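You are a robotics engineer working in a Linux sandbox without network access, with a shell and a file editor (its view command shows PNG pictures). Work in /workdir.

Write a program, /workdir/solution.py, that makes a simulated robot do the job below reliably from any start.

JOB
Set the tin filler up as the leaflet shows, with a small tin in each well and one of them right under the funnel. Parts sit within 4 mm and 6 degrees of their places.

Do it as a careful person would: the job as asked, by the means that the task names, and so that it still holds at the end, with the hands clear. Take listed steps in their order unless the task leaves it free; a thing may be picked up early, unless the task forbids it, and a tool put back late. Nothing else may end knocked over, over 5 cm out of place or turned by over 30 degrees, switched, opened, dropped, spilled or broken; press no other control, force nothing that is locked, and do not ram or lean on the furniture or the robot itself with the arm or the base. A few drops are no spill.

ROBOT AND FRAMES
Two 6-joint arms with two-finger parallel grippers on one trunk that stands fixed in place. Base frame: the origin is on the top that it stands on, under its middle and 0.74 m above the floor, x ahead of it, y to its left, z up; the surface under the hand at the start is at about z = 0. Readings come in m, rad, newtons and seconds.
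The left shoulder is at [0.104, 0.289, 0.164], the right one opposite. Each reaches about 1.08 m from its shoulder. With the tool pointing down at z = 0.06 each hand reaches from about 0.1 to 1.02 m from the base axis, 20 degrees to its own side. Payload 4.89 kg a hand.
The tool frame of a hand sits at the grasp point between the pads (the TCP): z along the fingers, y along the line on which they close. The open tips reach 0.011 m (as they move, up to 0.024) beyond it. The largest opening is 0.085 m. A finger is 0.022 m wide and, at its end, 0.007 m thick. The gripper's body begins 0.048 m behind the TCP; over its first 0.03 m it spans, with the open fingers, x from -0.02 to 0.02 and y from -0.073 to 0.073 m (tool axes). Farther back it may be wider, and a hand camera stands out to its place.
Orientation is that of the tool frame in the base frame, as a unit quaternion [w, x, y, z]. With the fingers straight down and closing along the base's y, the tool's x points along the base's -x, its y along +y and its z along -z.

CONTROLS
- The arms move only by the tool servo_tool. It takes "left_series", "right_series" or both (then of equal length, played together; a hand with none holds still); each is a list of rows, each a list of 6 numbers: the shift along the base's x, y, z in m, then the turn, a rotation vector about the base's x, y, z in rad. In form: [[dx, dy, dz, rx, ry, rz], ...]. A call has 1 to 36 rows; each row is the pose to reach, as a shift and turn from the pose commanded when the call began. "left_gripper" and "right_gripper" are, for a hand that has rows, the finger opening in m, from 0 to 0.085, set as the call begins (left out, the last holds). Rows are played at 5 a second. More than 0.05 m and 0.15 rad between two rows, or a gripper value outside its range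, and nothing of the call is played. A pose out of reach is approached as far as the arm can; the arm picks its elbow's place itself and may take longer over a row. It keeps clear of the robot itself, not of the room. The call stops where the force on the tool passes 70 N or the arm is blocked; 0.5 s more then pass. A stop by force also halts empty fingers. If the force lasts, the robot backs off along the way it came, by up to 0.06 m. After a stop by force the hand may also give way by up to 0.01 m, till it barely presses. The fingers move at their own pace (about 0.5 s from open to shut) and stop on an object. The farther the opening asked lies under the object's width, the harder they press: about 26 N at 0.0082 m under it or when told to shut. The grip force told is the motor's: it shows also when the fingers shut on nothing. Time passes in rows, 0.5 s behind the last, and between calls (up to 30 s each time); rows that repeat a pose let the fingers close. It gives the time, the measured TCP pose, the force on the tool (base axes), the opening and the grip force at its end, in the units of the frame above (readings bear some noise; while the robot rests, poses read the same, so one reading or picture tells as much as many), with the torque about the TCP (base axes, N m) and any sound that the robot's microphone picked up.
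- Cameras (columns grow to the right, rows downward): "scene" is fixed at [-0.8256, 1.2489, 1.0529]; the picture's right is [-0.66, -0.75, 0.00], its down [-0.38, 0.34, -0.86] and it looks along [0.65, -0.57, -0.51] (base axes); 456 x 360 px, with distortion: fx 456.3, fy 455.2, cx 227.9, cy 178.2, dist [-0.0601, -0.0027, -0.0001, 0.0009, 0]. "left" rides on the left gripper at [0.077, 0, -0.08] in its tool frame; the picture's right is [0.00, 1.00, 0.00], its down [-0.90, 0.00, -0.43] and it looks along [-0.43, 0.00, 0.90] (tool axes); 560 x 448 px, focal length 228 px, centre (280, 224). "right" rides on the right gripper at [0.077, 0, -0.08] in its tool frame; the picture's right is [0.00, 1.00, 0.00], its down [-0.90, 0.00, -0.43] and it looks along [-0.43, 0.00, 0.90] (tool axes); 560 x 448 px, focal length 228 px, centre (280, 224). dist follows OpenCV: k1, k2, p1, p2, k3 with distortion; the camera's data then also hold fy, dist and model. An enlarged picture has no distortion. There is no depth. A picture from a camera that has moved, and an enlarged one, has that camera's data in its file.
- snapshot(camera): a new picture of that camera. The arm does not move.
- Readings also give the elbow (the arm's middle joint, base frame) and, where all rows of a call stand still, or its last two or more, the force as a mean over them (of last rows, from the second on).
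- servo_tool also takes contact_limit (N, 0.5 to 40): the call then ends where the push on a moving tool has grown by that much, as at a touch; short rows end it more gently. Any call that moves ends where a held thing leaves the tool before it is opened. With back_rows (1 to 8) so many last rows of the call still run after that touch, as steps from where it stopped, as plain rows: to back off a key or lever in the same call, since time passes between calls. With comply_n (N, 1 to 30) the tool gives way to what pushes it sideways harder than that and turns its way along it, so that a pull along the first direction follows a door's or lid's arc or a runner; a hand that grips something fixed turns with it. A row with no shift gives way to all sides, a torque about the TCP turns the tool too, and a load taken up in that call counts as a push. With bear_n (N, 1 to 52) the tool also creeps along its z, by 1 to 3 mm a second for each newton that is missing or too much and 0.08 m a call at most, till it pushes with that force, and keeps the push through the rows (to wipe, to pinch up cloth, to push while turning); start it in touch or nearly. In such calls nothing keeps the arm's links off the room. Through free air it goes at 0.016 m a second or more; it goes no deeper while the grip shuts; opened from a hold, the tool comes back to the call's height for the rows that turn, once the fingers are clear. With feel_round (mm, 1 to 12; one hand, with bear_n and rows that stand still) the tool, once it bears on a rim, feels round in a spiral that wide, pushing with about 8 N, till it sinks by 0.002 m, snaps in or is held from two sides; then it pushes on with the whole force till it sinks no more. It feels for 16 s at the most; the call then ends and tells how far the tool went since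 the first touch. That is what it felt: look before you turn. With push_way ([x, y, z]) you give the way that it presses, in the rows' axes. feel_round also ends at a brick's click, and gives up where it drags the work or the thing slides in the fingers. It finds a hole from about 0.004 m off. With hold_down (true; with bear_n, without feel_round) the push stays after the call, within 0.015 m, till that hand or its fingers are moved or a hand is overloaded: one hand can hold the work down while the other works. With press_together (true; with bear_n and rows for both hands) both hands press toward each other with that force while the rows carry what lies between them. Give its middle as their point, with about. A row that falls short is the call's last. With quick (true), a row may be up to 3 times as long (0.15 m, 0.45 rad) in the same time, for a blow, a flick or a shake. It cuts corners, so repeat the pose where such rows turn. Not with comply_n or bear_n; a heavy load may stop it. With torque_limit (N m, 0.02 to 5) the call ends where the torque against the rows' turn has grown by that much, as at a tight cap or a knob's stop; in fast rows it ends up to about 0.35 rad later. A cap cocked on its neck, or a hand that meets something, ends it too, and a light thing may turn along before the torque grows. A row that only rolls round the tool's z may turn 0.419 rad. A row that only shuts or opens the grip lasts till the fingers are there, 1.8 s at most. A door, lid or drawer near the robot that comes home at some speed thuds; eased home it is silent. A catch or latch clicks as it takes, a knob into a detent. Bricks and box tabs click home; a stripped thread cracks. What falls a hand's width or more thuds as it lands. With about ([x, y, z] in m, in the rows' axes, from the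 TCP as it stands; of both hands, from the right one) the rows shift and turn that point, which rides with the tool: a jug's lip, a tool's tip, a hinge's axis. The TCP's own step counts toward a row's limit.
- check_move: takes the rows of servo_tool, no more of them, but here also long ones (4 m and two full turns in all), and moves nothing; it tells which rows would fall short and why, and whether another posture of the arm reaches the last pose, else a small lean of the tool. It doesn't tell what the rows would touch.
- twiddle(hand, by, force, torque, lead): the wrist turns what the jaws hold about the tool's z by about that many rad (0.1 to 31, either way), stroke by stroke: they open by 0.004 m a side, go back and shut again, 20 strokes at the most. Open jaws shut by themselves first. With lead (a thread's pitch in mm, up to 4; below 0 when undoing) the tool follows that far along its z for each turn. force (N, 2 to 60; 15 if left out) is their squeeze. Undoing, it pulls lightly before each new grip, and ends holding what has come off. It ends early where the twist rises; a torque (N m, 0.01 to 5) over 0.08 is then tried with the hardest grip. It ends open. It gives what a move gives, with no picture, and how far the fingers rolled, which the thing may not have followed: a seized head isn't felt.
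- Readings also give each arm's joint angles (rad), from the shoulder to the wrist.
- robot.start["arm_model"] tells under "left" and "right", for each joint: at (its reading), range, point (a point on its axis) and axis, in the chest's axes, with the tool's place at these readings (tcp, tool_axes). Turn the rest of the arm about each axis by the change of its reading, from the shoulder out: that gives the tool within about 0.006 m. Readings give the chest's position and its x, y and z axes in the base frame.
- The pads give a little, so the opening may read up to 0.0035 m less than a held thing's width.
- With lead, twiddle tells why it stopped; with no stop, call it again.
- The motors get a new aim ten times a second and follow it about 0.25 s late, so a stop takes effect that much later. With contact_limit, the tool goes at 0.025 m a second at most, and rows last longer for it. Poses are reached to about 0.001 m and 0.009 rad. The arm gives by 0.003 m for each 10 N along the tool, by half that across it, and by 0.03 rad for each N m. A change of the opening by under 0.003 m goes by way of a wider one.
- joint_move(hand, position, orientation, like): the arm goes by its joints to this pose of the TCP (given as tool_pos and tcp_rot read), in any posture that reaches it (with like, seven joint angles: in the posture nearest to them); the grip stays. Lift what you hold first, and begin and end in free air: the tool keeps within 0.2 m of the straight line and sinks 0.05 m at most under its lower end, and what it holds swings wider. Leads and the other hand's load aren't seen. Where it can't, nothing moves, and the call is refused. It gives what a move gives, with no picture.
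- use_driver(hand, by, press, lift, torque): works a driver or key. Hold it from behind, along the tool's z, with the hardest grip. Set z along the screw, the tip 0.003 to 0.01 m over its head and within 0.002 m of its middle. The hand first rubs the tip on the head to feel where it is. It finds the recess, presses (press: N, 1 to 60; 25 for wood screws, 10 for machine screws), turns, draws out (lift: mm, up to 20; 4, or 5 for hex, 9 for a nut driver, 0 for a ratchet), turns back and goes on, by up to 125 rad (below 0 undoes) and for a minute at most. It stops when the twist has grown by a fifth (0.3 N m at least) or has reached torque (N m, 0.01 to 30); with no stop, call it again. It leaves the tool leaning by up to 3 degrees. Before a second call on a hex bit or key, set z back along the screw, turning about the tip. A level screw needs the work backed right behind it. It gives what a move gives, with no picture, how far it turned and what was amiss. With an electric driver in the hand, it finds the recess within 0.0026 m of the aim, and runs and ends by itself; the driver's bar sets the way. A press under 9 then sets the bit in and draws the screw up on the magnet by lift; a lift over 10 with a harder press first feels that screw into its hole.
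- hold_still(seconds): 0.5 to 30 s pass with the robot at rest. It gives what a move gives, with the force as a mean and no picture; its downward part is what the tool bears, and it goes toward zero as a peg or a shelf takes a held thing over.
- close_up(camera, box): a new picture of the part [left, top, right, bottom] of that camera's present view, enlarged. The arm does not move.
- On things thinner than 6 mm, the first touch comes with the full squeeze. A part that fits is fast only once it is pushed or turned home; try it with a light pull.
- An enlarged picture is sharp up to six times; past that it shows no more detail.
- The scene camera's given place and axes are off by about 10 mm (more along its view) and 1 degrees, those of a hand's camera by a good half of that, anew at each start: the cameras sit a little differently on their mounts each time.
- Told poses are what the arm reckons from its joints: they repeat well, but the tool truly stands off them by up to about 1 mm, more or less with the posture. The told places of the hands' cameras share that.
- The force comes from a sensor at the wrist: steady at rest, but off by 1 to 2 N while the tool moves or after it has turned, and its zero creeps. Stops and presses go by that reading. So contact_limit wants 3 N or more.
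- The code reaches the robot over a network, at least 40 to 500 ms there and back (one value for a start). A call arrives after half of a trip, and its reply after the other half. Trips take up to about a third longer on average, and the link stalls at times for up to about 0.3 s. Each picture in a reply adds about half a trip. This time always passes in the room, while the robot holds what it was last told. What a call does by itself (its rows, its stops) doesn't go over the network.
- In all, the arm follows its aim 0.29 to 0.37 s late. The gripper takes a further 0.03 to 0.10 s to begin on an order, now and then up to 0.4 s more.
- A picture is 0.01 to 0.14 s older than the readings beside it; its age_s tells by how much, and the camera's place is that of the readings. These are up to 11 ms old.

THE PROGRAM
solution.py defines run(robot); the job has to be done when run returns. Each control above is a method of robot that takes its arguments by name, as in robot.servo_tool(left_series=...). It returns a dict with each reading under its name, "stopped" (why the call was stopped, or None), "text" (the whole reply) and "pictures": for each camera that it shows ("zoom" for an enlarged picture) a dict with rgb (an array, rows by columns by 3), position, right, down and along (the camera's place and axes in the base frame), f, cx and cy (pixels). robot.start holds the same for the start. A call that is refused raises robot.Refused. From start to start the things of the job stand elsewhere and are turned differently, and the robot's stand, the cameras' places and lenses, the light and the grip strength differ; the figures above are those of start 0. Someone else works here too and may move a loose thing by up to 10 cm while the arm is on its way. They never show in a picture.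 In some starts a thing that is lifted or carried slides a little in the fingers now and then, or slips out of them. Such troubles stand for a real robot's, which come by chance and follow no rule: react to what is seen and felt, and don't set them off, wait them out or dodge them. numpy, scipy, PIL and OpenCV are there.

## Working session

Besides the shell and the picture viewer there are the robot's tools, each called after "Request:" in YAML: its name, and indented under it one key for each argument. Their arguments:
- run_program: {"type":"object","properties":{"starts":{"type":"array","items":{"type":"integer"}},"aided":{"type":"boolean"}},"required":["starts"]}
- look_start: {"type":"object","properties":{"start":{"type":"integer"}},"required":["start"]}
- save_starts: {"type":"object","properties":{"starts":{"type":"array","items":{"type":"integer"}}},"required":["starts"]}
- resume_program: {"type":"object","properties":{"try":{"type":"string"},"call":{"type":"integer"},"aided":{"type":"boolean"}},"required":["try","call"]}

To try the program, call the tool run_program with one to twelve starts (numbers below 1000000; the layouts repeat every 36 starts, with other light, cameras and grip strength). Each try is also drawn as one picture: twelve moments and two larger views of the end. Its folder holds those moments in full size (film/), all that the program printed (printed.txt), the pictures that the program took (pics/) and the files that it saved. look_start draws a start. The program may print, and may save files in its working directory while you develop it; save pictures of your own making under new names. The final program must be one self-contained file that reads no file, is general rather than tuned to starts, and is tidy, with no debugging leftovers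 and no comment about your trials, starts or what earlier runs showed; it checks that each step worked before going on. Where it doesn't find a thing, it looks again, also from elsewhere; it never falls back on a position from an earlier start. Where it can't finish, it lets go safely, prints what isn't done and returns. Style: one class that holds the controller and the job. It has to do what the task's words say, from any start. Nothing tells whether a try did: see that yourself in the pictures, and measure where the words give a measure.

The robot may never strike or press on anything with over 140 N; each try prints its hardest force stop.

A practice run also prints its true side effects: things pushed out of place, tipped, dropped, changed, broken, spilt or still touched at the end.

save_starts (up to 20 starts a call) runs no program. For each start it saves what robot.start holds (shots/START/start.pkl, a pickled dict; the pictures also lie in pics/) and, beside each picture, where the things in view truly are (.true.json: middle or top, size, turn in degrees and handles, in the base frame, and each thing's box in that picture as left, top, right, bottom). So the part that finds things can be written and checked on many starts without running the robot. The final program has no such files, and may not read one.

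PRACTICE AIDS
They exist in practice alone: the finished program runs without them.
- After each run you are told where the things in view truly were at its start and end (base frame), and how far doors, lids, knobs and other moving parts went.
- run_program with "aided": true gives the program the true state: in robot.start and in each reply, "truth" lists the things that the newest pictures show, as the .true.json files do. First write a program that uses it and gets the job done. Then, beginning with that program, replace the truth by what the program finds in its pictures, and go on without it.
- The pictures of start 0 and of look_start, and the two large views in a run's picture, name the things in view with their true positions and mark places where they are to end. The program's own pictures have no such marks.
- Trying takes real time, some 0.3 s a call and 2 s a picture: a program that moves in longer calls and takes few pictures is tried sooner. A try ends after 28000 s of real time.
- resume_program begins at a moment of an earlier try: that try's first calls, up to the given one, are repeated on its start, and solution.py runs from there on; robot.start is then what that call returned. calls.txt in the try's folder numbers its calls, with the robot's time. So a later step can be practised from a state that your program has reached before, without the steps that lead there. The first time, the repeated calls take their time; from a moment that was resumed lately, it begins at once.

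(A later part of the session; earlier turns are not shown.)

```bash
cd /workdir && cat src/d_vision.py src/e_search.py
```

```text
# ---------------------------------------------------------------- pictures and fitting

FOCAL, PICTURE = 227.6, np.array([560, 448])
# A fix holds a camera's shift and turn on its mount, the shift of the whole arm and the offsets of its joints.
# Its spreads: of the mount alone, of all three, and of what the calibration leaves over at any one posture.
MOUNT_SPREAD = np.r_[0.004, 0.004, 0.01, np.repeat([0.008, 0, 0, 0], 3)]
ARM_SPREAD = MOUNT_SPREAD + np.repeat([0, 0, 0.0005, 0.001, 0.001], 3)
POSTURE_SPREAD = np.repeat([0.0008, 0.001, 0, 0, 0], 3)
NO_FIX = np.zeros(15)
EDGE_UNIT = np.float32(5e-5)  # edge tensors are kept as integers, with the edge's strength as their trace


def true_pose(hand, joints, told, fix):
    """Where something that rides on a hand is, given the told joint angles and its told pose."""
    before, after = arm_chain(hand, [joints, joints + fix[9:]])[0]
    return shifted(after @ inverse(before) @ told, fix[6:9])


def true_camera(hand, joints, told, fix):
    return true_pose(hand, joints, told @ stepped(pose(), fix[:6]), fix)


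def set_fix(view, fix):
    view.fix, view.camera = fix, true_camera(view.hand, view.joints, view.told, fix)


def make_view(hand, joints, picture, fix, robot_balls):
    """A picture with its camera, its edge tensor and masks of the pixels near something red, green or grey."""
    told = pose(picture["position"], Rotation.from_matrix(
        np.column_stack([picture["right"], picture["down"], picture["along"]])).as_matrix())
    red, green, blue = cv2.split(np.log(cv2.GaussianBlur(np.float32(picture["rgb"]), (0, 0), 0.9) + 20))
    redness, yellowness = red - green, (red + green) / 2 - blue
    hues = {"red": redness > 0.55, "green": redness < -0.1, "grey": (np.abs(redness) < 0.4) & (yellowness < 0.8)}
    hues = {name: cv2.dilate(np.uint8(mask), np.ones((7, 7))) > 0 for name, mask in hues.items()}
    tones = cv2.merge([(red + green + blue) / 3, 1.5 * redness, 1.5 * yellowness])
    gx, gy = (cv2.Scharr(tones, -1, *way) / 32 for way in ((1, 0), (0, 1)))
    tensor = cv2.merge([(gx * gx).sum(2), (gx * gy).sum(2), (gy * gy).sum(2)])
    strength = np.sqrt(tensor[..., :1] + tensor[..., 2:] + 1e-12)
    tensor, grain = np.int16(tensor / strength / EDGE_UNIT), np.percentile(strength[::3, ::3], 40)
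    slopes = np.transpose([difference(told, true_camera(hand, joints, told, 1e-5 * way)) for way in np.eye(len(fix))])
    view = Record(hand=hand, joints=joints, told=told, slopes=slopes / 1e-5, hues=hues, tensor=tensor, grain=grain,
                  f=picture["f"], centre=np.array([picture["cx"], picture["cy"]]) - 0.5, robot_balls=robot_balls)
    set_fix(view, fix)
    mask_robot(view)
    return view


def mask_robot(view):
    """Works out for each pixel the depth up to which the robot leaves it in sight."""
    sight = np.full(view.tensor.shape[:2], 9, np.float32)
    centres, radii = apply(inverse(view.camera), view.robot_balls[:, :3]), view.robot_balls[:, 3] * 1.05 + 0.001
    ring = np.array([heading(a) for a in np.linspace(0, 2 * np.pi, 14)[1:]])
    for index in np.argsort(-centres[:, 2]):
        centre, radius = centres[index], radii[index]
        away = np.linalg.norm(centre)
        if centre[2] > 0.005 and away > 1.2 * radius:
            rim = centre + ring @ swing(UP, centre / away).T * radius / np.sqrt(1 - (radius / away) ** 2)
            rim = rim[:, :2] / np.maximum(rim[:, 2:], 0.01) * view.f + view.centre
            cv2.fillConvexPoly(sight, rim.round().astype(np.int32), max(centre[2] - radius, 0))
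    sight[:3] = sight[-3:] = sight[:, :3] = sight[:, -3:] = 0
    view.sight, view.ridges = np.float16(sight), None


def project(view, points):
    """Pixels and depths of points."""
    local = (points - view.camera[:3, 3]) @ view.camera[:3, :3]
    depth = np.maximum(local[..., 2], 1e-3)
    return local[..., :2] / depth[..., None] * view.f + view.centre, depth


def lookup(image, pixels):
    """The values of the nearest pixels; those of the border for what lies outside."""
    columns = np.clip(pixels[..., 0] + 0.5, 0, image.shape[1] - 1).astype(int)
    return image[np.clip(pixels[..., 1] + 0.5, 0, image.shape[0] - 1).astype(int), columns]


def in_sight(view, points):
    pixels, depth = project(view, points)
    return lookup(view.sight, pixels) > depth


def edge_weight(view, strength):
    """0 for the picture's grain, towards 1 for a clear edge."""
    excess = np.maximum(strength - 1.5 * view.grain, 0) ** 2
    return excess / (excess + (0.004 + 1.5 * view.grain) ** 2)


def hidden(things, points, eye):
    """Which points the things hide from the eye."""
    out, rays = np.zeros(len(points), bool), unit(points - eye)
    for thing in things:
        near = ~out & (np.linalg.norm(np.cross(middle_of(thing) - eye, rays), axis=1) < thing.form.radius)
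        if near.any():
            back = inverse(thing.pose)
            out[near] = blocked(thing.form, apply(back, points[near]), apply(back, eye), 0.003)
    return out


def edge_matches(view, form, frame, reach, others=(), most=500):
    """For each visible outline point: the picture's edges across it, as offsets in m and weights."""
    if not in_sight(view, apply(frame, form.skin[::7])).any():
        return None
    eye = view.camera[:3, 3]
    local, tangents = outline(form, apply(inverse(frame), eye))
    points, tangents = apply(frame, local), tangents @ frame[:3, :3].T
    keep = np.flatnonzero(in_sight(view, points))
    keep = keep[np.linalg.norm(np.cross(tangents[keep], unit(points[keep] - eye)), axis=1) > 0.3]
    thinning = len(keep) // most + 1
    keep = keep[::thinning]
    keep = keep[~hidden(others, points[keep], eye)]
    if len(keep) < 8:
        return None
    points, tangents = points[keep], tangents[keep]
    pixels, depth = project(view, points)
    along = unit(project(view, points + 1e-4 * tangents)[0] - pixels)
    across = along[:, ::-1] * [1, -1]
    normals = unit(np.cross(tangents, points - eye))
    scale = ((project(view, points + 1e-4 * normals)[0] - pixels) * across).sum(1) / 1e-4
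    span = int(min(reach * np.median(np.abs(scale)) + 3, 60))
    line = (pixels[:, None] + np.arange(-span, span + 1)[:, None] * across[:, None]).astype(np.float32)
    xx, xy, yy = cv2.split(cv2.remap(view.tensor, line, None, cv2.INTER_LINEAR) * EDGE_UNIT)
    nx, ny = across.T[:, :, None]
    aligned = np.clip((xx * nx * nx + 2 * xy * nx * ny + yy * ny * ny) / (xx + yy + EDGE_UNIT), 0, 1)
    strength = (xx + yy) * np.sqrt(aligned)
    weight = edge_weight(view, strength) * aligned ** 6 * (lookup(view.sight, line) > depth[:, None])
    before, at, after = strength[:, :-2], strength[:, 1:-1], strength[:, 2:]
    weight = weight[:, 1:-1] * ((at > before) & (at >= after))
    offset = np.arange(1 - span, span) + np.clip((after - before) / np.maximum(4 * at - 2 * before - 2 * after, 1e-9), -1, 1)
    best = np.argsort(-weight * (1 - 0.5 * np.abs(offset) / span), axis=1)[:, :5]
    return Record(points=points, local=local[keep], normals=normals, pixel=1 / np.abs(scale), pixels=pixels,
                  offsets=np.take_along_axis(offset, best, 1) / scale[:, None],
                  weights=np.take_along_axis(weight, best, 1), share=len(keep) * thinning / len(local))


def levers(match, about):
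    """How far each outline point moves across the outline with a shift, and with a turn about a point."""
    return np.c_[match.normals, np.cross(match.points - about, match.normals)]


def solve_matches(matches, slopes, pull, reach, starts=1):
    """The step, in units of its prior spread, that lays the most outline points on edges."""
    offsets, weights, pixel = (np.concatenate([getattr(m, key) for m in matches]).astype(np.float32)
                               for key in ("offsets", "weights", "pixel"))
    count = slopes.shape[1]
    spread = np.linalg.cholesky(np.linalg.inv(slopes.T @ slopes / (len(slopes) * (0.25 * reach) ** 2) + np.eye(count)))
    steps = np.random.default_rng(0).normal(size=(starts, count)) @ spread.T
    steps[0] = 0
    finest = np.hypot(0.00025, 0.5 * pixel)
    for width in np.geomspace(reach * (0.4 if starts == 1 else 0.2), 0.0001, 14):
        sigma = np.hypot(width, finest).astype(np.float32)
        miss = (offsets - (steps @ slopes.T).astype(np.float32)[:, :, None]) / sigma[:, None]
        likely = weights * np.exp(-0.5 * np.minimum(miss * miss, 60))
        total = likely.sum(2)
        scale = 0.2 / ((total + 0.3) * sigma ** 2)
        normal = (slopes.T * (total * scale)[:, None]) @ slopes + np.eye(count)
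        steps = np.linalg.solve(normal, (((likely * offsets).sum(2) * scale) @ slopes - pull)[..., None])[..., 0]
    return steps[np.argmax(likely.max(2).sum(1) - ((steps + pull) ** 2).sum(1))]


def agreement(match, aside=0.0):
    """For each outline point, how well it lies on an edge (0 to 1)."""
    sigma = np.hypot(0.0005, 0.7 * match.pixel)
    return (match.weights * np.exp(-0.5 * ((match.offsets - aside) / sigma[:, None]) ** 2)).max(1)


def freedom(shift, spin, axes=np.eye(3)):
    """The spreads of a pose along and about three axes, as columns of steps."""
    spreads = np.r_[np.ones(3) * shift, np.ones(3) * spin]
    return (np.kron(np.eye(2), axes) * spreads)[:, spreads > 0]


def fit(views, form, frame, free, reaches, others=(), pivot=None):
    """Lays a shape's outline on the edges in the views. Gives its pose and how well it agrees."""
    gone = np.zeros(free.shape[1])
    pivot = form.middle if pivot is None else apply(inverse(frame), pivot)
    most = max(150, 1500 // max(len(views), 1))
    for reach in (*reaches, None):
        found = [edge_matches(view, form, frame, reach or 0.003, others, most) for view in views]
        matches = [match for match in found if match]
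        if not matches:
            return Record(pose=frame, score=0.0, share=0.0, matches=found)
        if reach is None:
            return Record(pose=frame, score=np.concatenate([agreement(m) for m in matches]).mean(),
                          share=sum(m.share for m in matches), matches=found)
        about = apply(frame, pivot)
        slopes = np.concatenate([levers(match, about) for match in matches]) @ free
        step = solve_matches(matches, slopes, gone, reach, 16 if reach > 0.002 else 1)
        gone += step
        frame = shifted(pose((free @ step)[:3], turn((free @ step)[3:])) @ shifted(frame, -about), about)


def fit_cameras(views, things, spread, thing_free, reaches, others=()):
    """Corrects the fix of each hand's views, and the things' poses, so that they agree."""
    ends = np.cumsum([0] + [len(spread)] * 2 + [thing_free.shape[1]] * len(things))
    columns = [slice(first, last) for first, last in zip(ends, ends[1:])]
    gone = np.zeros(ends[-1])
    for reach in reaches:
        matches, slopes = [], []
        for view, (thing, own) in itertools.product(views, zip(things, columns[2:])):
            match = edge_matches(view, thing.form, thing.pose, reach, [*without(things, thing), *others], 300)
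            if match:
                rows = np.zeros((len(match.points), len(gone)))
                rows[:, columns[HANDS.index(view.hand)]] = -levers(match, view.camera[:3, 3]) @ view.slopes * spread
                rows[:, own] = levers(match, thing.pose[:3, 3]) @ thing_free
                matches.append(match)
                slopes.append(rows)
        if not matches:
            return
        step = solve_matches(matches, np.concatenate(slopes), gone, reach)
        gone += step
        for thing, own in zip(things, columns[2:]):
            thing.pose = stepped(thing.pose, thing_free @ step[own])
        for view in views:
            set_fix(view, view.fix + spread * step[columns[HANDS.index(view.hand)]])

# ---------------------------------------------------------------- searching

BINS = 12
FIXED, SNUG = freedom(0, 0), freedom([0.0012, 0.0012, 0.0003], [0, 0, 0.04])
FLAT, LOOSE = freedom([0.01, 0.01, 0], [0, 0, 0.08]), freedom([0.008, 0.008, 0.004], 0.12)
TABLE = np.array([[-0.04, -0.52], [0.68, 0.62]])
# How each thing may rest: usual and rare tilts, step and period of its turn (degrees), step of its place (m).
RESTING = {
    "plate": ([0], [], 6, 180, 0.014), "base": ([0], [], 5, 360, 0.01), "leaflet": ([-62.5], [], 4, 40, 0.01),
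    "grey tray": ([0], [], 5, 360, 0.01), "black tray": ([0], [], 5, 180, 0.01),
    "turntable": ([0], [], 10, 120, 0.007), "bridge": ([0, -8, 8], [-18, 18, -28, 28], 5, 180, 0.008),
    "tin": ([0], [20, 90, 160, 180], 15, 360, 0.004), "post": ([0], [75, 90, 105], 8, 360, 0.004),
    "funnel": ([0, 64, 76, 95], [25, 45, 115, 180], 15, 360, 0.007),
    "plunger": ([0, 73, 90, 123], [25, 50, 105, 150, 180], 12, 360, 0.006),
}


def sketches(form, count=64):
    """A few outline points and tangents: of a round shape from each angle to its axis, else from above."""
    if form.sketches is None:
        form.sketches = []
        for angle in np.radians(np.arange(0, 181, 6)) if form.round else [0.02]:
            points, tangents = outline(form, form.middle + 0.45 * np.array([np.sin(angle), 0, np.cos(angle)]))
            form.sketches.append(np.c_[points, tangents][np.linspace(0, len(points) - 1, count).astype(int)])
        form.sketches = np.array(form.sketches, np.float32)
    return form.sketches


def ridges(view):
    """The crests of a view's edges: pixels, weights and direction bins."""
    if view.ridges is None:
        xx, xy, yy = cv2.split(view.tensor * EDGE_UNIT)
        strength = xx + yy
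        rows, columns = np.nonzero((edge_weight(view, strength) > 0.25) & (view.sight > 1))
        angle = np.arctan2(2 * xy[rows, columns], (xx - yy)[rows, columns]) / 2
        pixels, across, crest = np.c_[columns, rows], np.c_[np.cos(angle), np.sin(angle)], strength[rows, columns]
        keep = (crest >= lookup(strength, pixels + across)) & (crest > lookup(strength, pixels - across))
        view.ridges = pixels[keep], edge_weight(view, crest[keep]), (angle[keep] / np.pi + 0.5) * BINS
    return view.ridges


def coloured(view, kind):
    """The pixels that may belong to this kind of thing, judged by their colour."""
    return view.hues[{"bridge": "red", "turntable": "green"}.get(kind, "grey")]


def explained(view, things):
    """The pixels on the outlines of things that are already known."""
    mask = np.zeros(view.sight.shape, np.uint8)
    for thing in things:
        if in_sight(view, skin_of(thing)[::7]).any():
            points, tangents = outline(thing.form, apply(inverse(thing.pose), view.camera[:3, 3]))
            keep = in_sight(view, apply(thing.pose, points))
            ends = [project(view, apply(thing.pose, (points + side * thing.form.spacing * tangents)[keep]))[0]
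                    for side in (-0.5, 0.5)]
            strokes = np.stack(ends, 1).round().astype(np.int32)
            cv2.polylines(mask, strokes, False, 1, 3)
            if thing.kind == "leaflet":
                pixels, depth = project(view, apply(thing.pose, thing.form.points))
                cv2.fillConvexPoly(mask, cv2.convexHull(pixels[depth > 0.02].astype(np.int32)), 1)
    return mask > 0


def evidence_map(view, allowed, tolerance):
    """At half size and for each direction: how much the view speaks for an outline passing there."""
    pixels, weights, directions = (part[lookup(allowed, ridges(view)[0])] for part in ridges(view))
    height, width = (np.array(view.sight.shape) + 1) // 2
    size = 2 * int(tolerance / 2 + 0.3) + 1
    layers = np.zeros((BINS, height, width), np.float32)
    for number, layer in enumerate(layers):
        off = np.abs((directions - number + BINS / 2) % BINS - BINS / 2)
        near = off < 1.6
        np.maximum.at(layer, (pixels[near, 1] // 2, pixels[near, 0] // 2), weights[near] * np.minimum(1.8 - off[near], 1))
        layer[:] = cv2.blur(cv2.dilate(layer, cv2.getStructuringElement(cv2.MORPH_ELLIPSE, (size, size))), (3, 3))
    layers -= 0.2 + 0.8 * cv2.blur(layers.mean(0), (9, 9))
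    return (layers * 100 * (view.sight[::2, ::2] > 1)).astype(np.int8)


def resting_poses(kind, tilts, height):
    """Poses of a thing that rests with its middle above the origin."""
    form, (step, period) = FORMS[kind], RESTING[kind][2:4]
    poses = []
    for tilt in tilts:
        leaning = turn(EY * np.radians(tilt))
        lift = height - (form.skin @ leaning[2]).min()
        for yaw in [0] if form.round and tilt % 180 == 0 else np.arange(0, period, step) - period // 2:
            axes = turn(UP * np.radians(yaw)) @ leaning
            poses.append(pose(np.r_[-(axes @ form.middle)[:2], lift], axes))
    return np.array(poses)


def rough_search(views, masks, kind, poses, region, count):
    """The most likely poses of a thing, from a grid of places and the given orientations."""
    form, step, pad = FORMS[kind], RESTING[kind][4], 100
    cells = np.array(list(itertools.product(*(np.arange(a + 3 * step, b + 3 * step, 6 * step) for a, b in zip(*region)), [0])))
    within = np.array(list(itertools.product(*[(np.arange(6) - 2.5) * step] * 2, [0])))
    middles = poses[:, :3, :3] @ form.middle + poses[:, :3, 3]
    votes = np.zeros((len(poses), len(cells), len(within)), np.int32)
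    for view, mask in zip(views, masks):
        pixels, depth = project(view, cells + middles.mean(0))
        rim = 0.5 * form.radius / 0.4 * view.f
        seen = np.flatnonzero((np.abs(pixels - PICTURE / 2) < PICTURE / 2 + min(rim, pad)).all(1) & (depth > 0.1))
        if not len(seen):
            continue
        allowed = coloured(view, kind) & ~mask
        layers = np.pad(evidence_map(view, allowed, 0.7 * step * view.f / np.median(depth[seen])), ((0,), (pad,), (pad,)))
        strides = np.array([1, layers.shape[2]])
        for number, (frame, middle) in enumerate(zip(poses, middles)):
            axes, sketch = np.broadcast_to(frame[:3, :3], (len(seen), 3, 3)), sketches(form)
            if form.round:
                toward = unit(view.camera[:3, 3] - cells[seen] - middle)
                sideways = unit(np.cross(frame[:3, 2], toward))
                axes = np.stack([np.cross(sideways, frame[:3, 2]), sideways, axes[:, :, 2]], 2)
                sketch = sketch[np.round(np.degrees(np.arccos(toward @ frame[:3, 2])) / 6).astype(int)]
            centres = (cells[seen] + middle)[:, None]
            points = centres + (sketch[..., :3] - form.middle) @ axes.transpose(0, 2, 1)
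            spots = project(view, points)[0]
            along = project(view, points + 0.001 * sketch[..., 3:] @ axes.transpose(0, 2, 1))[0] - spots
            bins = np.round(np.arctan2(along[..., 1], along[..., 0]) / np.pi * BINS).astype(int) % BINS
            offsets = np.round((spots - project(view, centres)[0]) / 2).astype(int) @ strides + bins * layers[0].size
            places = (np.round(project(view, centres + within)[0] / 2 - 0.25).astype(int) + pad) @ strides
            votes[number, seen] += layers.take(offsets[:, :, None] + places[:, None], mode="clip").sum(1, dtype=np.int16)
    order = np.argsort(-votes.max(2), axis=None)[:60 * count]
    found = []
    for number, cell in zip(*np.unravel_index(order, votes.shape[:2])):
        frame = shifted(poses[number], cells[cell] + within[votes[number, cell].argmax()])
        axis = 2 if form.round else 0
        if all(np.linalg.norm(apply(frame, form.middle) - apply(other, form.middle)) > 0.02
               or frame[:3, axis] @ other[:3, axis] < 0.8 for other in found):
            found.append(frame)
        if len(found) == count:
            break
    return found


def support(views, masks, kind, result):
    """How clearly a fitted outline lies on edges of the right colour that nothing else explains."""
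    gain, weight = 0.0, 0.0
    for view, mask, match in zip(views, masks, result.matches):
        if match:
            counts = np.where(lookup(mask, match.pixels), 0.2, 1.0)
            chance = (agreement(match, -0.003) + agreement(match, 0.003)) / 2
            excess = (agreement(match) - 0.5 * chance) * lookup(coloured(view, kind), match.pixels) * counts ** 2
            gain, weight = gain + excess.mean() * match.share, weight + counts.mean() * match.share
    return gain / (weight + 0.4)


def floor_seen(result):
    """How clearly the edges round a tin's inner floor show; below 0 where they should show and do not."""
    return sum(np.mean((agreement(match) - 0.22) * (np.abs(match.local[:, 2] - 0.002) < 0.0015)) * match.share
               for match in result.matches if match)


def upright_axes(frame):
    """The axes of a round thing, turned about its own axis so that y is level."""
    axis = frame[:3, 2]
    return turn(UP * np.arctan2(axis[1], axis[0])) @ turn(EY * tilt_of(frame))


def refit(views, kind, frame, known, reach=0.006, masks=None):
    """A thing fitted to the views from a guess, with its support and how much of it was in sight."""
    form = FORMS[kind]
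    masks = masks or [explained(view, known) for view in views]
    result = fit(views, form, frame, FLAT if kind in FIXTURES else LOOSE, (reach, 0.003, 0.0015), known)
    if kind == "tin":
        flipped = fit(views, form, result.pose @ pose(2 * form.middle, turn(np.pi * EY)), LOOSE, (0.0015,), known)
        if floor_seen(flipped) > floor_seen(result) + 0.025 * max(result.share, 2):
            result = flipped
    best = support(views, masks, kind, result)
    place = result.pose[:3, 3]
    if kind in ("tin", "turntable") and tilt_of(result.pose) < 0.15:
        points = np.concatenate([[place * (1 - UP)], *map(skin_of, known)])
        below = points[(np.linalg.norm((points - place)[:, :2], axis=1) < 0.004) & (points[:, 2] < place[2] + 0.006)]
        level = pose([*place[:2], below[:, 2].max(initial=0)], turn(UP * yaw_of(result.pose)))
        level = fit(views, form, level, FLAT, (0.003, 0.0015), known)
        if support(views, masks, kind, level) > 0.85 * best:
            result = level
    frame = pose(result.pose[:3, 3], upright_axes(result.pose)) if form.round else result.pose
    return Record(kind=kind, form=form, pose=frame, support=best, share=result.share)


def search(views, kind, known, region, guesses, thorough):
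    """Candidates from guesses and from a search. Guesses count more; what floats or is hardly seen, less."""
    masks = [explained(view, known) for view in views]
    usual, rare = RESTING[kind][:2]
    heights = [0] if kind in FIXTURES else [0.004, 0.016, 0.03] if thorough else [0.004]
    frames = [frame for height in heights for frame in
              rough_search(views, masks, kind, resting_poses(kind, usual + rare * thorough, height), region, 7)]
    found = [refit(views, kind, frame, known, 1.2 * RESTING[kind][4], masks) for frame in [*guesses, *frames]]
    ground = cKDTree(np.concatenate([*map(skin_of, known)]), balanced_tree=False)
    for number, thing in enumerate(found):
        lowest = skin_of(thing)[:, 2].min()
        afloat = lowest < -0.008 or min(lowest, ground.query(skin_of(thing)[::3], distance_upper_bound=0.01)[0].min()) > 0.008
        thing.support += 0.05 * (number < len(guesses)) - 0.04 * max(2 - thing.share, 0) - 0.08 * afloat
    return [thing for number, thing in enumerate(found) if number < len(guesses)
            or (np.abs(middle_of(thing)[:2] - region.mean(0)) < np.ptp(region, axis=0) / 2 + 0.01).all()]


def locate_base(wide, close):
    """Finds the base, or None, in views of cameras whose mounts are not known yet; corrects the views by it."""
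    masks = [explained(view, []) for view in wide]
    for guess in rough_search(wide, masks, "plate", resting_poses("plate", [0], 0.002), TABLE, 10):
        plate = make_thing("plate", guess)
        for view in wide + close:
            set_fix(view, NO_FIX)
        fit_cameras(wide + close, [plate], MOUNT_SPREAD, FLAT, (0.045, 0.03, 0.02, 0.012, 0.006, 0.003, 0.0015))
        ways = plate.pose @ spins(180) @ pose(-FORMS["base"].middle * EY)
        base = max((refit(close, "base", frame, [], 0.002) for frame in ways), key=lambda thing: thing.support)
        if base.support > 0.32:
            return base
    return None
```

```bash
cd /workdir && cat src/f_control.py
```

```text
# ---------------------------------------------------------------- the controller and the job

ROOM_LOW, ROOM_HIGH = np.array([-0.48, -0.95]), np.array([0.7, 0.92])
PARKED = [np.array([pan, -0.55, 1.35, 0.8, np.pi / 2, 0.0]) for pan in (0.0, 0.5, -0.5, 1.0, -0.9, 1.5, -1.3, -1.65)]
PATCHES = [np.array([x, y, 0.02]) for x in (0.15, 0.42) for y in (-0.28, 0.04, 0.36)]
STATIONS = [(0.41, 0.36, 0.0), (0.4, 0.26, 2.6), (0.28, 0.04, 1.57), (0.26, -0.24, -1.3)]
# Slopes (degrees) and distances from which a hand may look at something.
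VIEW_RANGES = [(25, 0.26), (25, 0.36), (42, 0.24), (42, 0.34), (60, 0.23), (60, 0.36), (78, 0.4)]
LIKELY, SURE = 0.16, 0.22
# How much of the safety margins may be given up, step by step, where a part is hard to get at.
LEEWAYS = (0.0, 0.002, 0.004)
BACK = pose(-0.04 * UP)  # from a grip to where the open fingers are clear of the part
SLIDE = 0.025  # room under a carried part, should it slide in the fingers


def opening_for(width, leeway):
    return min(width + 0.012 - 1.5 * leeway, OPEN)


class Setback(Exception):
    """A step did not work and may be tried again."""


class TinFiller:
    def __init__(self, robot):
        self.robot = robot
        self.now = robot.start
        self.fixes = {hand: NO_FIX for hand in HANDS}
        self.held = {hand: None for hand in HANDS}
        self.aims = {hand: self.told_tool(hand) for hand in HANDS}
        self.things = []
        self.lost = []
        self.mishaps = []
        self.clearing = []
        self.surveyed = False
        self.setbacks = 0
        self.random = np.random.default_rng(1)

    # ------------------------------------------------------------ readings

    def told_joints(self, hand):
        return np.delete(self.now[hand + "_joint angles"], 2)

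    def told_tool(self, hand):
        axes = Rotation.from_quat(np.roll(self.now[hand + "_tcp_rot"], -1)).as_matrix()
        return pose(self.now[hand + "_tool_pos"], axes)

    def tool(self, hand):
        return true_pose(hand, self.told_joints(hand), self.told_tool(hand), self.fixes[hand])

    def aim(self, hand):
        """The pose last commanded, from which the next rows count."""
        return true_pose(hand, self.told_joints(hand), self.aims[hand], self.fixes[hand])

    def joints(self, hand):
        """Joint angles that match the tool's pose, or the told ones in a posture of another sort."""
        exact, told = arm_joints(hand, self.tool(hand))[0], self.told_joints(hand)
        return exact if np.abs(exact - told).max() < 0.2 else told

    def width(self, hand):
        return float(np.clip(self.now[hand + "_width"], 0, OPEN))

    def carried(self, hand):
        """Balls in the tool frame that cover the hand and what it holds."""
        hold = self.held[hand]
        return np.r_[hand_balls(hold.width), load_balls(hold.thing.form, hold.grip)] if hold else hand_balls(OPEN)

    def robot_balls(self, hand):
        centres, radii, _ = arm_balls(hand, self.joints(hand), hand_balls(self.width(hand)))
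        return np.c_[centres[0], radii]

    # ------------------------------------------------------------ what is known of the kit

    def kit(self, kind):
        return [thing for thing in self.things if thing.kind == kind]

    def missing(self, kind):
        return len(SEATS.get(kind, [None])) - len(self.kit(kind))

    def seats(self, kind):
        bearers = self.kit("turntable" if kind == "tin" else "base")
        return [bearer.pose @ pose(np.divide(place, 1000)) for bearer in bearers for place in SEATS.get(kind, [])]

    def holders(self, kind):
        return [tray.pose @ pose(np.divide(place, 1000)) for tray in self.kit("grey tray") for place in HOLDERS.get(kind, [])]

    def seated(self, thing):
        return any(sits_in(thing, seat) for seat in self.seats(thing.kind))

    def standing(self):
        """The things that are not in a hand."""
        return without(self.things, *(hold.thing for hold in self.held.values() if hold))

    def relocate(self, thing, frame):
        """Notes a thing's new pose; what is seated on it goes along."""
        riders = {"base": self.things, "turntable": self.kit("tin")}.get(thing.kind, [])
        motion = frame @ inverse(thing.pose)
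        for each in [*filter(self.seated, riders)]:
            each.pose = motion @ each.pose
        thing.pose = frame

    def lose(self, thing, how):
        self.things = without(self.things, thing)
        self.lost.append(thing)
        raise Setback(f"a {thing.kind} {how}")

    def steps_left(self):
        return [kind for kind in SEATS if sum(map(self.seated, self.kit(kind))) < len(SEATS[kind])]

    # ------------------------------------------------------------ keeping clear

    def surroundings(self, hand, leave_out=(), other_arm=True):
        """What an arm has to keep clear of: points on the things, links of the robot and a least height."""
        points = [[-UP], *map(skin_of, without(self.standing(), *leave_out))]
        if self.missing("leaflet"):
            points += [apply(pose([0.485, y, 0], LEAFLET_SLOPE), FORMS["leaflet"].skin[::5]) for y in (-0.33, 0)]
        other = OTHER[hand]
        links = wide_links(other, self.joints(other))
        gripper = [(*apply(self.tool(other), ends), 0.04) for ends in GRIPPER_BARS]
        links[2:] = [(a, b, radius + 0.012) for a, b, radius in links[2:]] + gripper if other_arm else []
        if self.held[other]:
            points.append(skin_of(self.held[other].thing))
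        return Record(tree=cKDTree(np.concatenate(points), balanced_tree=False), links=links + MAST,
                      floor=0.07 if self.held[hand] and not any(map(self.missing, SEATS)) else 0.125)

    def slack(self, hand, joints, carried, around, close=False):
        """For each row of joint angles, the least room beyond the safety margins (below 0: too near)."""
        centres, radii, owners = arm_balls(hand, joints, carried)
        margins = np.where(owners <= 3, 0.003, 0.012)
        if close:
            margins = np.where(owners < 9, margins, np.where(radii < 0.0055, 0.0, np.where(radii < 0.01, 0.002, 0.005)))
        gaps = np.full(centres.shape[:2], 0.05)
        groups = [(radii < 0.02, 0), ((radii >= 0.02) & (owners >= 2), 0)]
        for group, sag in groups + [(radii < 0.01, SLIDE)] * bool(self.held[hand] and not close):
            low = group & (centres[..., 2] - radii < 0.3)
            nearest = around.tree.query(centres[low] - sag * UP, distance_upper_bound=radii[group].max() + 0.02)[0]
            gaps[low] = np.minimum(gaps[low], nearest - np.broadcast_to(radii + margins, low.shape)[low])
        floor = np.where(owners <= 3, -1, margins + 0.001 if close else around.floor)
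        gaps = np.minimum(gaps, centres[..., 2] - radii - floor)
        gaps = np.where((margins == 0) & (gaps < 0), 4 * gaps, gaps)  # the finger tips have no margin to give up
        gaps = np.minimum(gaps, np.minimum(centres[..., :2] - ROOM_LOW, ROOM_HIGH - centres[..., :2]).min(2) - radii)
        least = np.minimum(gaps.min(1), np.minimum(wrist_lead(joints) - 0.13, 0.05))
        coarse = (owners >= 2) & ((radii > 0.0085) | (np.arange(len(radii)) % 3 == 0))
        for links, movers, margin in ((around.links, coarse, 0.02), (wide_links(hand, joints)[:6], coarse & (owners >= 8), 0.027)):
            for link in links:
                gap = link_gap(centres[:, movers], (radii + BERTH[owners])[movers], link)
                least = np.minimum(least, gap - margin + 0.01 * close)
        return least

    def slack_at(self, hand, tools, carried, around, close=False):
        """The slack at each tool pose; -1 where it is out of reach."""
        joints = arm_joints(hand, tools)
        reached, least = ~np.isnan(joints).any(1), np.full(len(joints), -1.0)
        if reached.any():
            least[reached] = self.slack(hand, joints[reached], carried, around, close)
        return least

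    def route(self, hand, goal):
        """Joint angles along a clear way to the goal, or None."""
        start, carried, around = self.joints(hand), self.carried(hand), self.surroundings(hand)
        ends = self.slack(hand, [start, goal], carried, around)

        def leg(a, b):
            return np.linspace(a, b, int(np.abs((b - a) * [1, 1, 0.8, 0.5, 0.5, 0.25]).sum() / 0.03) + 2)

        def clear(a, b):
            rows = leg(a, b)
            near_end = [np.minimum(0, least - 0.002 + 0.02 * np.abs(rows - end).sum(1))
                        for end, least in zip((start, goal), ends)]
            wanted = np.minimum(*near_end)
            return all((self.slack(hand, rows[pick], carried, around) >= wanted[pick]).all()
                       for pick in (slice(None, None, 6), slice(None)))

        def straightened(stops):
            last = next(index for index in range(len(stops) - 1, 0, -1) if index == 1 or clear(stops[0], stops[index]))
            return np.r_[leg(stops[0], stops[last]), straightened(stops[last:]) if stops[last + 1:] else [goal]]

        def offshoots():
            """Stops for two trees of ways, from the start and from the goal: first above both, then at random."""
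            yield 0, trees[0][0], start
            for height, side in itertools.product((0.14, 0.18, 0.23, 0.3, 0.38, 0.46), (0, 1)):
                tool = arm_chain(hand, trees[side][0][0])[0][0]
                if height > tool[2, 3]:
                    yield side, trees[side][0], arm_joints(hand, shifted(tool, UP * (height - tool[2, 3])))[0]
            for side in (0, 1) * 250:
                way, across = (tree[self.random.integers(len(tree))] for tree in (trees[side], trees[1 - side]))
                stop = way[-1] + (across[-1] - way[-1]) * self.random.random(6) + 0.5 * self.random.normal(size=6)
                yield side, way, np.clip(way[-1] + (stop - way[-1]) * self.random.uniform(0.15, 1), JOINT_LOW, JOINT_HIGH)

        trees = [[start]], [[goal]]
        for side, way, stop in offshoots():
            if not np.isnan(stop).any() and clear(way[-1], stop):
                trees[side].append(way + [stop])
                for rest in sorted(trees[1 - side], key=lambda rest: len(leg(stop, rest[-1])) - 10 * min(len(rest), 2))[:3]:
                    if clear(stop, rest[-1]):
                        return straightened((way + [stop] + rest[::-1])[::1 - 2 * side])
        return None

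    def arm_gaps(self, hand, joints, carried, other_joints):
        """For each posture of the other arm, its least distance from this arm in any of these postures."""
        centres, radii, owners = arm_balls(hand, joints, carried)
        others, other_radii, other_owners = arm_balls(OTHER[hand], other_joints, self.carried(OTHER[hand]))
        radii, other_radii = radii + BERTH[owners], other_radii + BERTH[other_owners]
        centres, radii = centres[:, owners >= 2].reshape(-1, 3), np.tile(radii[owners >= 2], len(centres))
        return np.array([(cdist(other, centres) - radii - other_radii[:, None])[other_owners >= 2].min() for other in others])

    def parkings(self, hand, joints, carried):
        """Folded postures of the other arm that leave room for these postures, the best first."""
        other = OTHER[hand]
        around, bare, now = self.surroundings(other, other_arm=False), self.carried(other), self.joints(other)
        found = []
        for parked, gap in zip(PARKED, self.arm_gaps(hand, joints, carried, PARKED)):
            sweep = np.linspace(np.r_[now[0], parked[1:]], parked, 24)[1:]
            if gap > 0.01 and self.slack(other, sweep, bare, around).min() >= 0:
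                found.append((0.01 * abs(parked[0] - now[0]) - min(gap, 0.08), parked))
        return [parked for _, parked in sorted(found, key=lambda entry: entry[0])]

    def make_way(self, hand, joints, carried, always=False):
        """Folds the other arm away if it is near these postures."""
        other = OTHER[hand]
        gap = self.arm_gaps(hand, joints, carried, self.joints(other))[0]
        if (always or gap < 0.035) and not self.held[other]:
            for parked in self.parkings(hand, joints, carried):
                way = self.route(other, parked)
                if way is not None:
                    return self.follow(other, way)
        if gap < 0.01:
            raise Setback(f"the {other} arm cannot make way")

    def above(self, hand, tool):
        """The lowest pose straight above this one from which the hand can travel."""
        tools = [shifted(tool, UP * rise) for rise in np.arange(0.01, 0.22, 0.01)]
        room = self.slack_at(hand, tools, self.carried(hand), self.surroundings(hand, other_arm=False))
        return tools[np.argmax(room >= min(room.max() - 0.001, 0.002))]

    # ------------------------------------------------------------ moving

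    def servo(self, hand, rows, opening=None, **options):
        """Plays rows of shifts and turns; notices if a held thing is gone. Tells why it stopped early."""
        if opening is not None:
            options[hand + "_gripper"] = float(np.clip(opening, 0, OPEN))
        try:
            self.now = self.robot.servo_tool(**{hand + "_series": np.asarray(rows).tolist()}, **options)
        except self.robot.Refused as refusal:
            raise Setback(f"a move was refused: {refusal}") from None
        aim, tool, stopped = stepped(self.aims[hand], rows[-1]), self.told_tool(hand), self.now["stopped"] or ""
        kept = not stopped and apart(aim, tool, 0.002, 0.02) < 1
        self.aims[hand] = stepped(aim, 0.25 * difference(aim, tool)) if kept else tool
        for holder, hold in self.held.items():
            if hold:
                self.relocate(hold.thing, self.tool(holder) @ hold.grip)
                if self.width(holder) < max(hold.width - 0.007, 0.0015) or "left the tool" in stopped:
                    self.held[holder] = None
                    self.lose(hold.thing, "slipped out of the fingers")
        if "blocked" in stopped and np.any(rows):
            raise Setback(f"the {hand} arm was blocked")
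        return stopped

    def follow(self, hand, way):
        """Takes the arm along closely spaced joint angles, starting and ending softly."""
        tools, pace = list(arm_chain(hand, way)[0]), 0.7 if self.held[hand] else 1.0
        while tools:
            start, rows, lengths = self.aim(hand), [np.zeros(6)], [0.0]
            while tools and lengths[-1] < 28 and np.linalg.norm(rows[-1][3:]) < 2.7:
                rows.append(difference(start, tools.pop(0)))
                move = rows[-1] - rows[-2]
                lengths.append(lengths[-1] + max(np.linalg.norm(move[:3]) / 0.045, np.linalg.norm(move[3:]) / 0.14) / pace)
            count = int(lengths[-1]) + 3
            speeds = np.minimum(np.minimum(np.arange(count) + 1, count - np.arange(count)), 3)
            marks = np.cumsum(speeds) / speeds.sum() * lengths[-1]
            eased = np.transpose([np.interp(marks, lengths, column) for column in np.transpose(rows)])
            stopped = self.servo(hand, eased, None if self.held[hand] else OPEN)
            if stopped or apart(self.tool(hand), stepped(start, rows[-1]), 0.015, 0.08) > 1:
                raise Setback(f"the {hand} arm fell short: {stopped}")

    def travel(self, hand, tool):
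        """Takes the tool to a pose through free air."""
        goal = arm_joints(hand, tool)[0]
        if np.isnan(goal).any():
            raise Setback(f"a pose is out of the {hand} arm's reach")
        for insist in (False, True):
            self.make_way(hand, [goal], self.carried(hand), insist)
            way = self.route(hand, goal)
            if way is not None:
                return self.follow(hand, way)
        raise Setback(f"the {hand} arm finds no clear way")

    def unwind(self, hand):
        """Takes an arm that has left its usual posture back to the folded one."""
        parked = arm_chain(hand, PARKED[0])[0][0]
        self.glide(hand, shifted(self.tool(hand), UP * max(0.3 - self.tool(hand)[2, 3], 0)))
        try:
            self.now = self.robot.joint_move(
                hand=hand, position=parked[:3, 3].tolist(), like=np.insert(PARKED[0], 2, 0).tolist(),
                orientation=np.roll(Rotation.from_matrix(parked[:3, :3]).as_quat(), 1).tolist())
        except self.robot.Refused as refusal:
            raise Setback(f"a move was refused: {refusal}") from None
        self.aims[hand] = self.told_tool(hand)

    def glide(self, hand, goal, limit=10, **options):
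        """Moves the tool slowly and straight to a pose, stopping at a touch. Tells whether nothing stopped it."""
        count = min(int(apart(self.aim(hand), goal, 0.005, 0.05)) + 1, 36)
        rows = np.linspace(0, difference(self.aim(hand), goal), count + 1)[1:]
        touched = self.servo(hand, rows, contact_limit=limit, **options)
        if not touched and apart(self.tool(hand), goal, 0.008, 0.05) > 1:
            raise Setback(f"the {hand} arm fell short")
        return not touched

    def set_fingers(self, hand, opening):
        self.servo(hand, np.zeros((3, 6)), opening)
```

```bash
cd /workdir && cat src/g_look.py
```

```text
    # ------------------------------------------------------------ looking

    def look(self, hand, point=None, radius=None):
        """A view from a hand's camera: the whole picture, or one enlarged around a point."""
        joints, fix = self.told_joints(hand), self.fixes[hand]
        if point is None:
            picture = self.robot.snapshot(camera=hand)["pictures"][hand]
        else:
            local = apply(inverse(true_camera(hand, joints, self.told_tool(hand) @ CAMERA_MOUNT, fix)), point)
            half = PICTURE / 2 * np.clip(radius / max(local[2], 0.01) * FOCAL / 224, 1 / 6, 1)
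            middle = np.clip(local[:2] / max(local[2], 0.01) * FOCAL + PICTURE / 2, half, PICTURE - half)
            box = np.r_[middle - half, middle + half].round().astype(int).tolist()
            picture = self.robot.close_up(camera=hand, box=box)["pictures"]["zoom"]
        return make_view(hand, joints, picture, fix, np.concatenate([*map(self.robot_balls, HANDS), MAST_BALLS]))

    def viewpoints(self, hand, thing, eyes, busy):
        """Rated tool poses from which a hand sees a thing, best from another side than the given eyes."""
        other, middle = OTHER[hand], middle_of(thing)
        points = skin_of(thing)[::len(thing.form.skin) // 40]
        tools = []
        for yaw, (slope, away) in itertools.product(np.radians(np.arange(0, 360, 30)), VIEW_RANGES):
            axes = tool_down(yaw, np.radians(65 - slope))
            tools.append(pose(middle - axes @ (CAMERA_MOUNT[:3, 3] + away * CAMERA_MOUNT[:3, 2]), axes))
        bare = hand_balls(OPEN)
        tools = np.array(tools)[self.slack_at(hand, tools, bare, self.surroundings(hand, other_arm=False)) > 0.002]
        if unit(apply(inverse(self.tool(hand) @ CAMERA_MOUNT), middle))[2] > 0.96 and self.width(hand) > 0.08:
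            tools = np.r_[tools, [self.tool(hand)]]
        if not len(tools):
            return
        joints = arm_joints(hand, tools)
        gaps = self.arm_gaps(other, [self.joints(other), *busy], self.carried(other), joints)
        centres, radii, _ = arm_balls(hand, joints, bare[::3])
        fixed_balls = np.r_[self.robot_balls(other), MAST_BALLS]
        others = [each for each in self.standing() if np.linalg.norm(middle_of(each) - middle) > 0.002]
        for tool, posture, gap, own in zip(tools, joints, gaps, centres):
            eye, balls = apply(tool, CAMERA_MOUNT[:3, 3]), np.r_[fixed_balls, np.c_[own, radii]]
            if (gap > 0.05 or not len(busy)) and all(unit(eye - middle) @ unit(earlier - middle) < 0.95 for earlier in eyes):
                seen = (link_gap(balls[None, :, :3], balls[:, 3], (eye, points, 0)) > 0) & ~hidden(others, points, eye)
                alike = sum((unit((eye - middle)[:2]) @ unit((earlier - middle)[:2]) + 0.2) ** 2 for earlier in eyes)
                effort = np.abs((posture - self.joints(hand)) * [1, 1, 1, 0.5, 0.5, 0.3]).sum() + 4 * (gap < 0.05)
                yield (seen.mean() - np.linalg.norm(eye - middle) - 0.3 * alike - 0.025 * effort
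                       - 0.5 * abs(unit(eye - middle)[2] - 0.6)), hand, tool

    def go_and_see(self, hands, thing, eyes=(), busy=()):
        """Takes one of the hands to where it sees a thing well. Tells which, or None."""
        rated = [entry for hand in hands for entry in self.viewpoints(hand, thing, eyes, busy)]
        for _, hand, tool in sorted(rated, key=lambda entry: -entry[0])[:6]:
            if apart(self.tool(hand), tool, 0.002, 0.02) < 1 or self.try_travel(hand, tool):
                return hand
        return None

    def try_travel(self, hand, tool):
        """Travels if there is a way; only the loss of a held thing counts as a setback."""
        count = len(self.things)
        try:
            self.travel(hand, tool)
        except Setback:
            if len(self.things) < count:
                raise
            return False
        return True

    def look_around(self, thing, radius, count, hands=HANDS):
        """Yields views of a thing, each from a new side."""
        eyes = []
        for _ in range(count):
            hand = self.go_and_see(hands, thing, eyes)
            if hand:
                view = self.look(hand, middle_of(thing), radius)
                eyes.append(view.camera[:3, 3])
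                yield view

    def survey(self):
        """Wide and enlarged views of the whole table from several places, with both hands."""
        wide, close = [], []
        scatter, self.surveyed = self.surveyed, True
        for hand, side in zip(HANDS, (1, -1)):
            other = OTHER[hand]
            self.try_travel(other, arm_chain(other, PARKED[4 if other == "right" else 5])[0][0])
            for x, y, yaw in STATIONS + scatter * self.random.uniform(-1, 1, (len(STATIONS), 3)) * [0.06, 0.1, 0.6]:
                axes = tool_down(-side * yaw)
                eye = np.array([x, side * y, 0.41])
                if self.try_travel(hand, pose(eye - axes @ CAMERA_MOUNT[:3, 3], axes)):
                    wide.append(self.look(hand))
                    close += [self.look(hand, patch, 0.19) for patch in PATCHES
                              if unit(eye - patch)[2] > 0.72 and 50 < project(wide[-1], patch)[0][1] < 300]
        return wide, close

    # ------------------------------------------------------------ finding things

    def table(self):
        """The corners of the area where parts may lie: the table reaches a little beyond both trays."""
        sides = [tray.pose[1, 3] for tray in self.kit("grey tray") + self.kit("black tray")]
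        if len(sides) < 2 or np.ptp(sides) < 0.4:
            return TABLE
        return np.array([[TABLE[0, 0], min(sides) - 0.27], [TABLE[1, 0], max(sides) + 0.27]])

    def candidates(self, kind, views, region, thorough=False):
        """Yields the things of a kind that the views seem to show and that are not known yet, the best first."""
        last = [thing.pose for thing in self.lost if thing.kind == kind][-1:]
        found = search(views, kind, self.things, region, self.holders(kind) + self.seats(kind) * bool(self.lost) + last, thorough)
        met = self.kit(kind)
        for thing in sorted(found, key=lambda thing: -thing.support):
            if thing.support > LIKELY and all(
                    np.median(cKDTree(skin_of(other)).query(skin_of(thing)[::5])[0]) > 0.008 for other in met):
                met.append(thing)
                yield thing

    def identify(self, kind, views):
        self.things += list(self.candidates(kind, views, self.table()))[:self.missing(kind)]

    def take_stock(self):
        """Surveys the table, calibrates cameras and arms on the things that lie flat, and finds the whole kit anew."""
        wide, close = self.survey()
        views = wide + close
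        base = locate_base(wide, close)
        if not base:
            raise Setback("the base was not found")
        self.things = [base]
        self.adopt_fixes(views)
        for kind in ("leaflet", "grey tray", "black tray", "turntable"):
            self.identify(kind, wide if kind == "leaflet" else views)
        slanted = [view for hand in HANDS[::-1] for view in self.look_around(base, 0.19, 3, [hand])]
        flat = [thing for thing in self.things if tilt_of(thing.pose) < 0.01]
        fit_cameras(views + slanted, flat, ARM_SPREAD, FLAT, (0.012, 0.008, 0.005, 0.003, 0.002, 0.0015))
        self.adopt_fixes(views)
        for kind in ("bridge", "tin", "funnel", "plunger", "post"):
            self.identify(kind, views)

    def adopt_fixes(self, views):
        for view in views:
            mask_robot(view)
            self.fixes[view.hand] = view.fix

    def searches(self, kind):
        """Yields views and a region to search: round where such a part was last, then the whole table."""
        for last in [thing for thing in self.lost if thing.kind == kind][-1:]:
            place = np.clip(middle_of(last)[:2], *self.table())
            views = list(self.look_around(make_thing("turntable", pose([*place, 0.015])), 0.17, 4))
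            yield views, np.clip([place - 0.19, place + 0.19], *self.table())
        wide, close = self.survey()
        yield close + wide, self.table()

    def find(self, kind):
        """Looks for a missing part until a close look confirms it."""
        for views, region in self.searches(kind):
            for thing in list(self.candidates(kind, views, region, True))[:3]:
                if self.confirm(thing):
                    return self.things.append(thing)
        raise Setback(f"a {kind} was not found")

    def confirm(self, thing):
        """Measures a thing's pose from nearby, from two or three sides. Tells whether it is there."""
        views = []
        for view in self.look_around(thing, thing.form.radius + 0.02, 3):
            views.append(view)
            if len(views) > 1 and self.remeasure(thing, views):
                return True
        return False

    def inspect(self, thing):
        if not self.confirm(thing):
            self.lose(thing, "is not where it was")

    def remeasure(self, thing, views):
        """Updates a thing's pose if the views show it clearly; level in its seat, if that fits about as well."""
        others = without(self.things, thing)
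        masks = [explained(view, others) for view in views]
        found = refit(views, thing.kind, thing.pose, others, masks=masks)
        if found.support < SURE:
            return False
        for seat in self.seats(thing.kind) + self.holders(thing.kind):
            if sits_in(found, seat, 2.5):
                home = fit(views, thing.form, seated_pose(found, seat), SNUG, (0.002, 0.0012), others)
                if sits_in(found, seat) or support(views, masks, thing.kind, home) > 0.8 * found.support:
                    found.pose = shifted(home.pose, UP * (seat - home.pose)[2, 3])
        self.relocate(thing, found.pose)
        return True

    def register(self, views, leave_out=()):
        """Takes the arms' small pose errors out of the views, going by things whose poses are known."""
        anchors = [thing for thing in without(self.standing(), *leave_out)
                   if thing.kind in ("base", "grey tray") or self.seated(thing)]
        fit_cameras(views, anchors, POSTURE_SPREAD, FIXED, (0.004, 0.002, 0.0012), without(self.things, *anchors))
        for thing in anchors:
            if thing.kind == "base" or thing.kind == "turntable" and "tin" in self.steps_left():
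                self.expect(thing, views, FIXED)

    def expect(self, thing, views, free):
        """Fits a thing within the given freedom; it counts as lost if its place is in sight and it is not there."""
        others = without(self.things, thing)
        result = fit(views, thing.form, thing.pose, free, (0.005, 0.002, 0.0012) if free.size else (), others)
        backing = support(views, [explained(view, others) for view in views], thing.kind, result)
        if result.share > 0.3 and backing < 0.14 * result.share / (result.share + 0.4):
            self.lose(thing, "has been moved")
        return result.pose if backing > 0.15 else thing.pose

    def review(self):
        """Measures the base and all that is built on it anew."""
        base = self.kit("base")[0]
        built = [thing for kind in SEATS for thing in self.kit(kind) if self.seated(thing)]
        views = list(self.look_around(make_thing("turntable", base.pose @ pose([0, 0.025, 0.05])), 0.14, 3))
        if not self.remeasure(base, views):
            self.inspect(base)
        self.register(views, built)
        for thing in sorted(built, key=lambda thing: thing.kind == "post"):
            bears_bridge = thing.kind == "post" and any(map(self.seated, self.kit("bridge")))
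            if not bears_bridge and not (self.remeasure(thing, views) and self.seated(thing)):
                self.inspect(thing)
```

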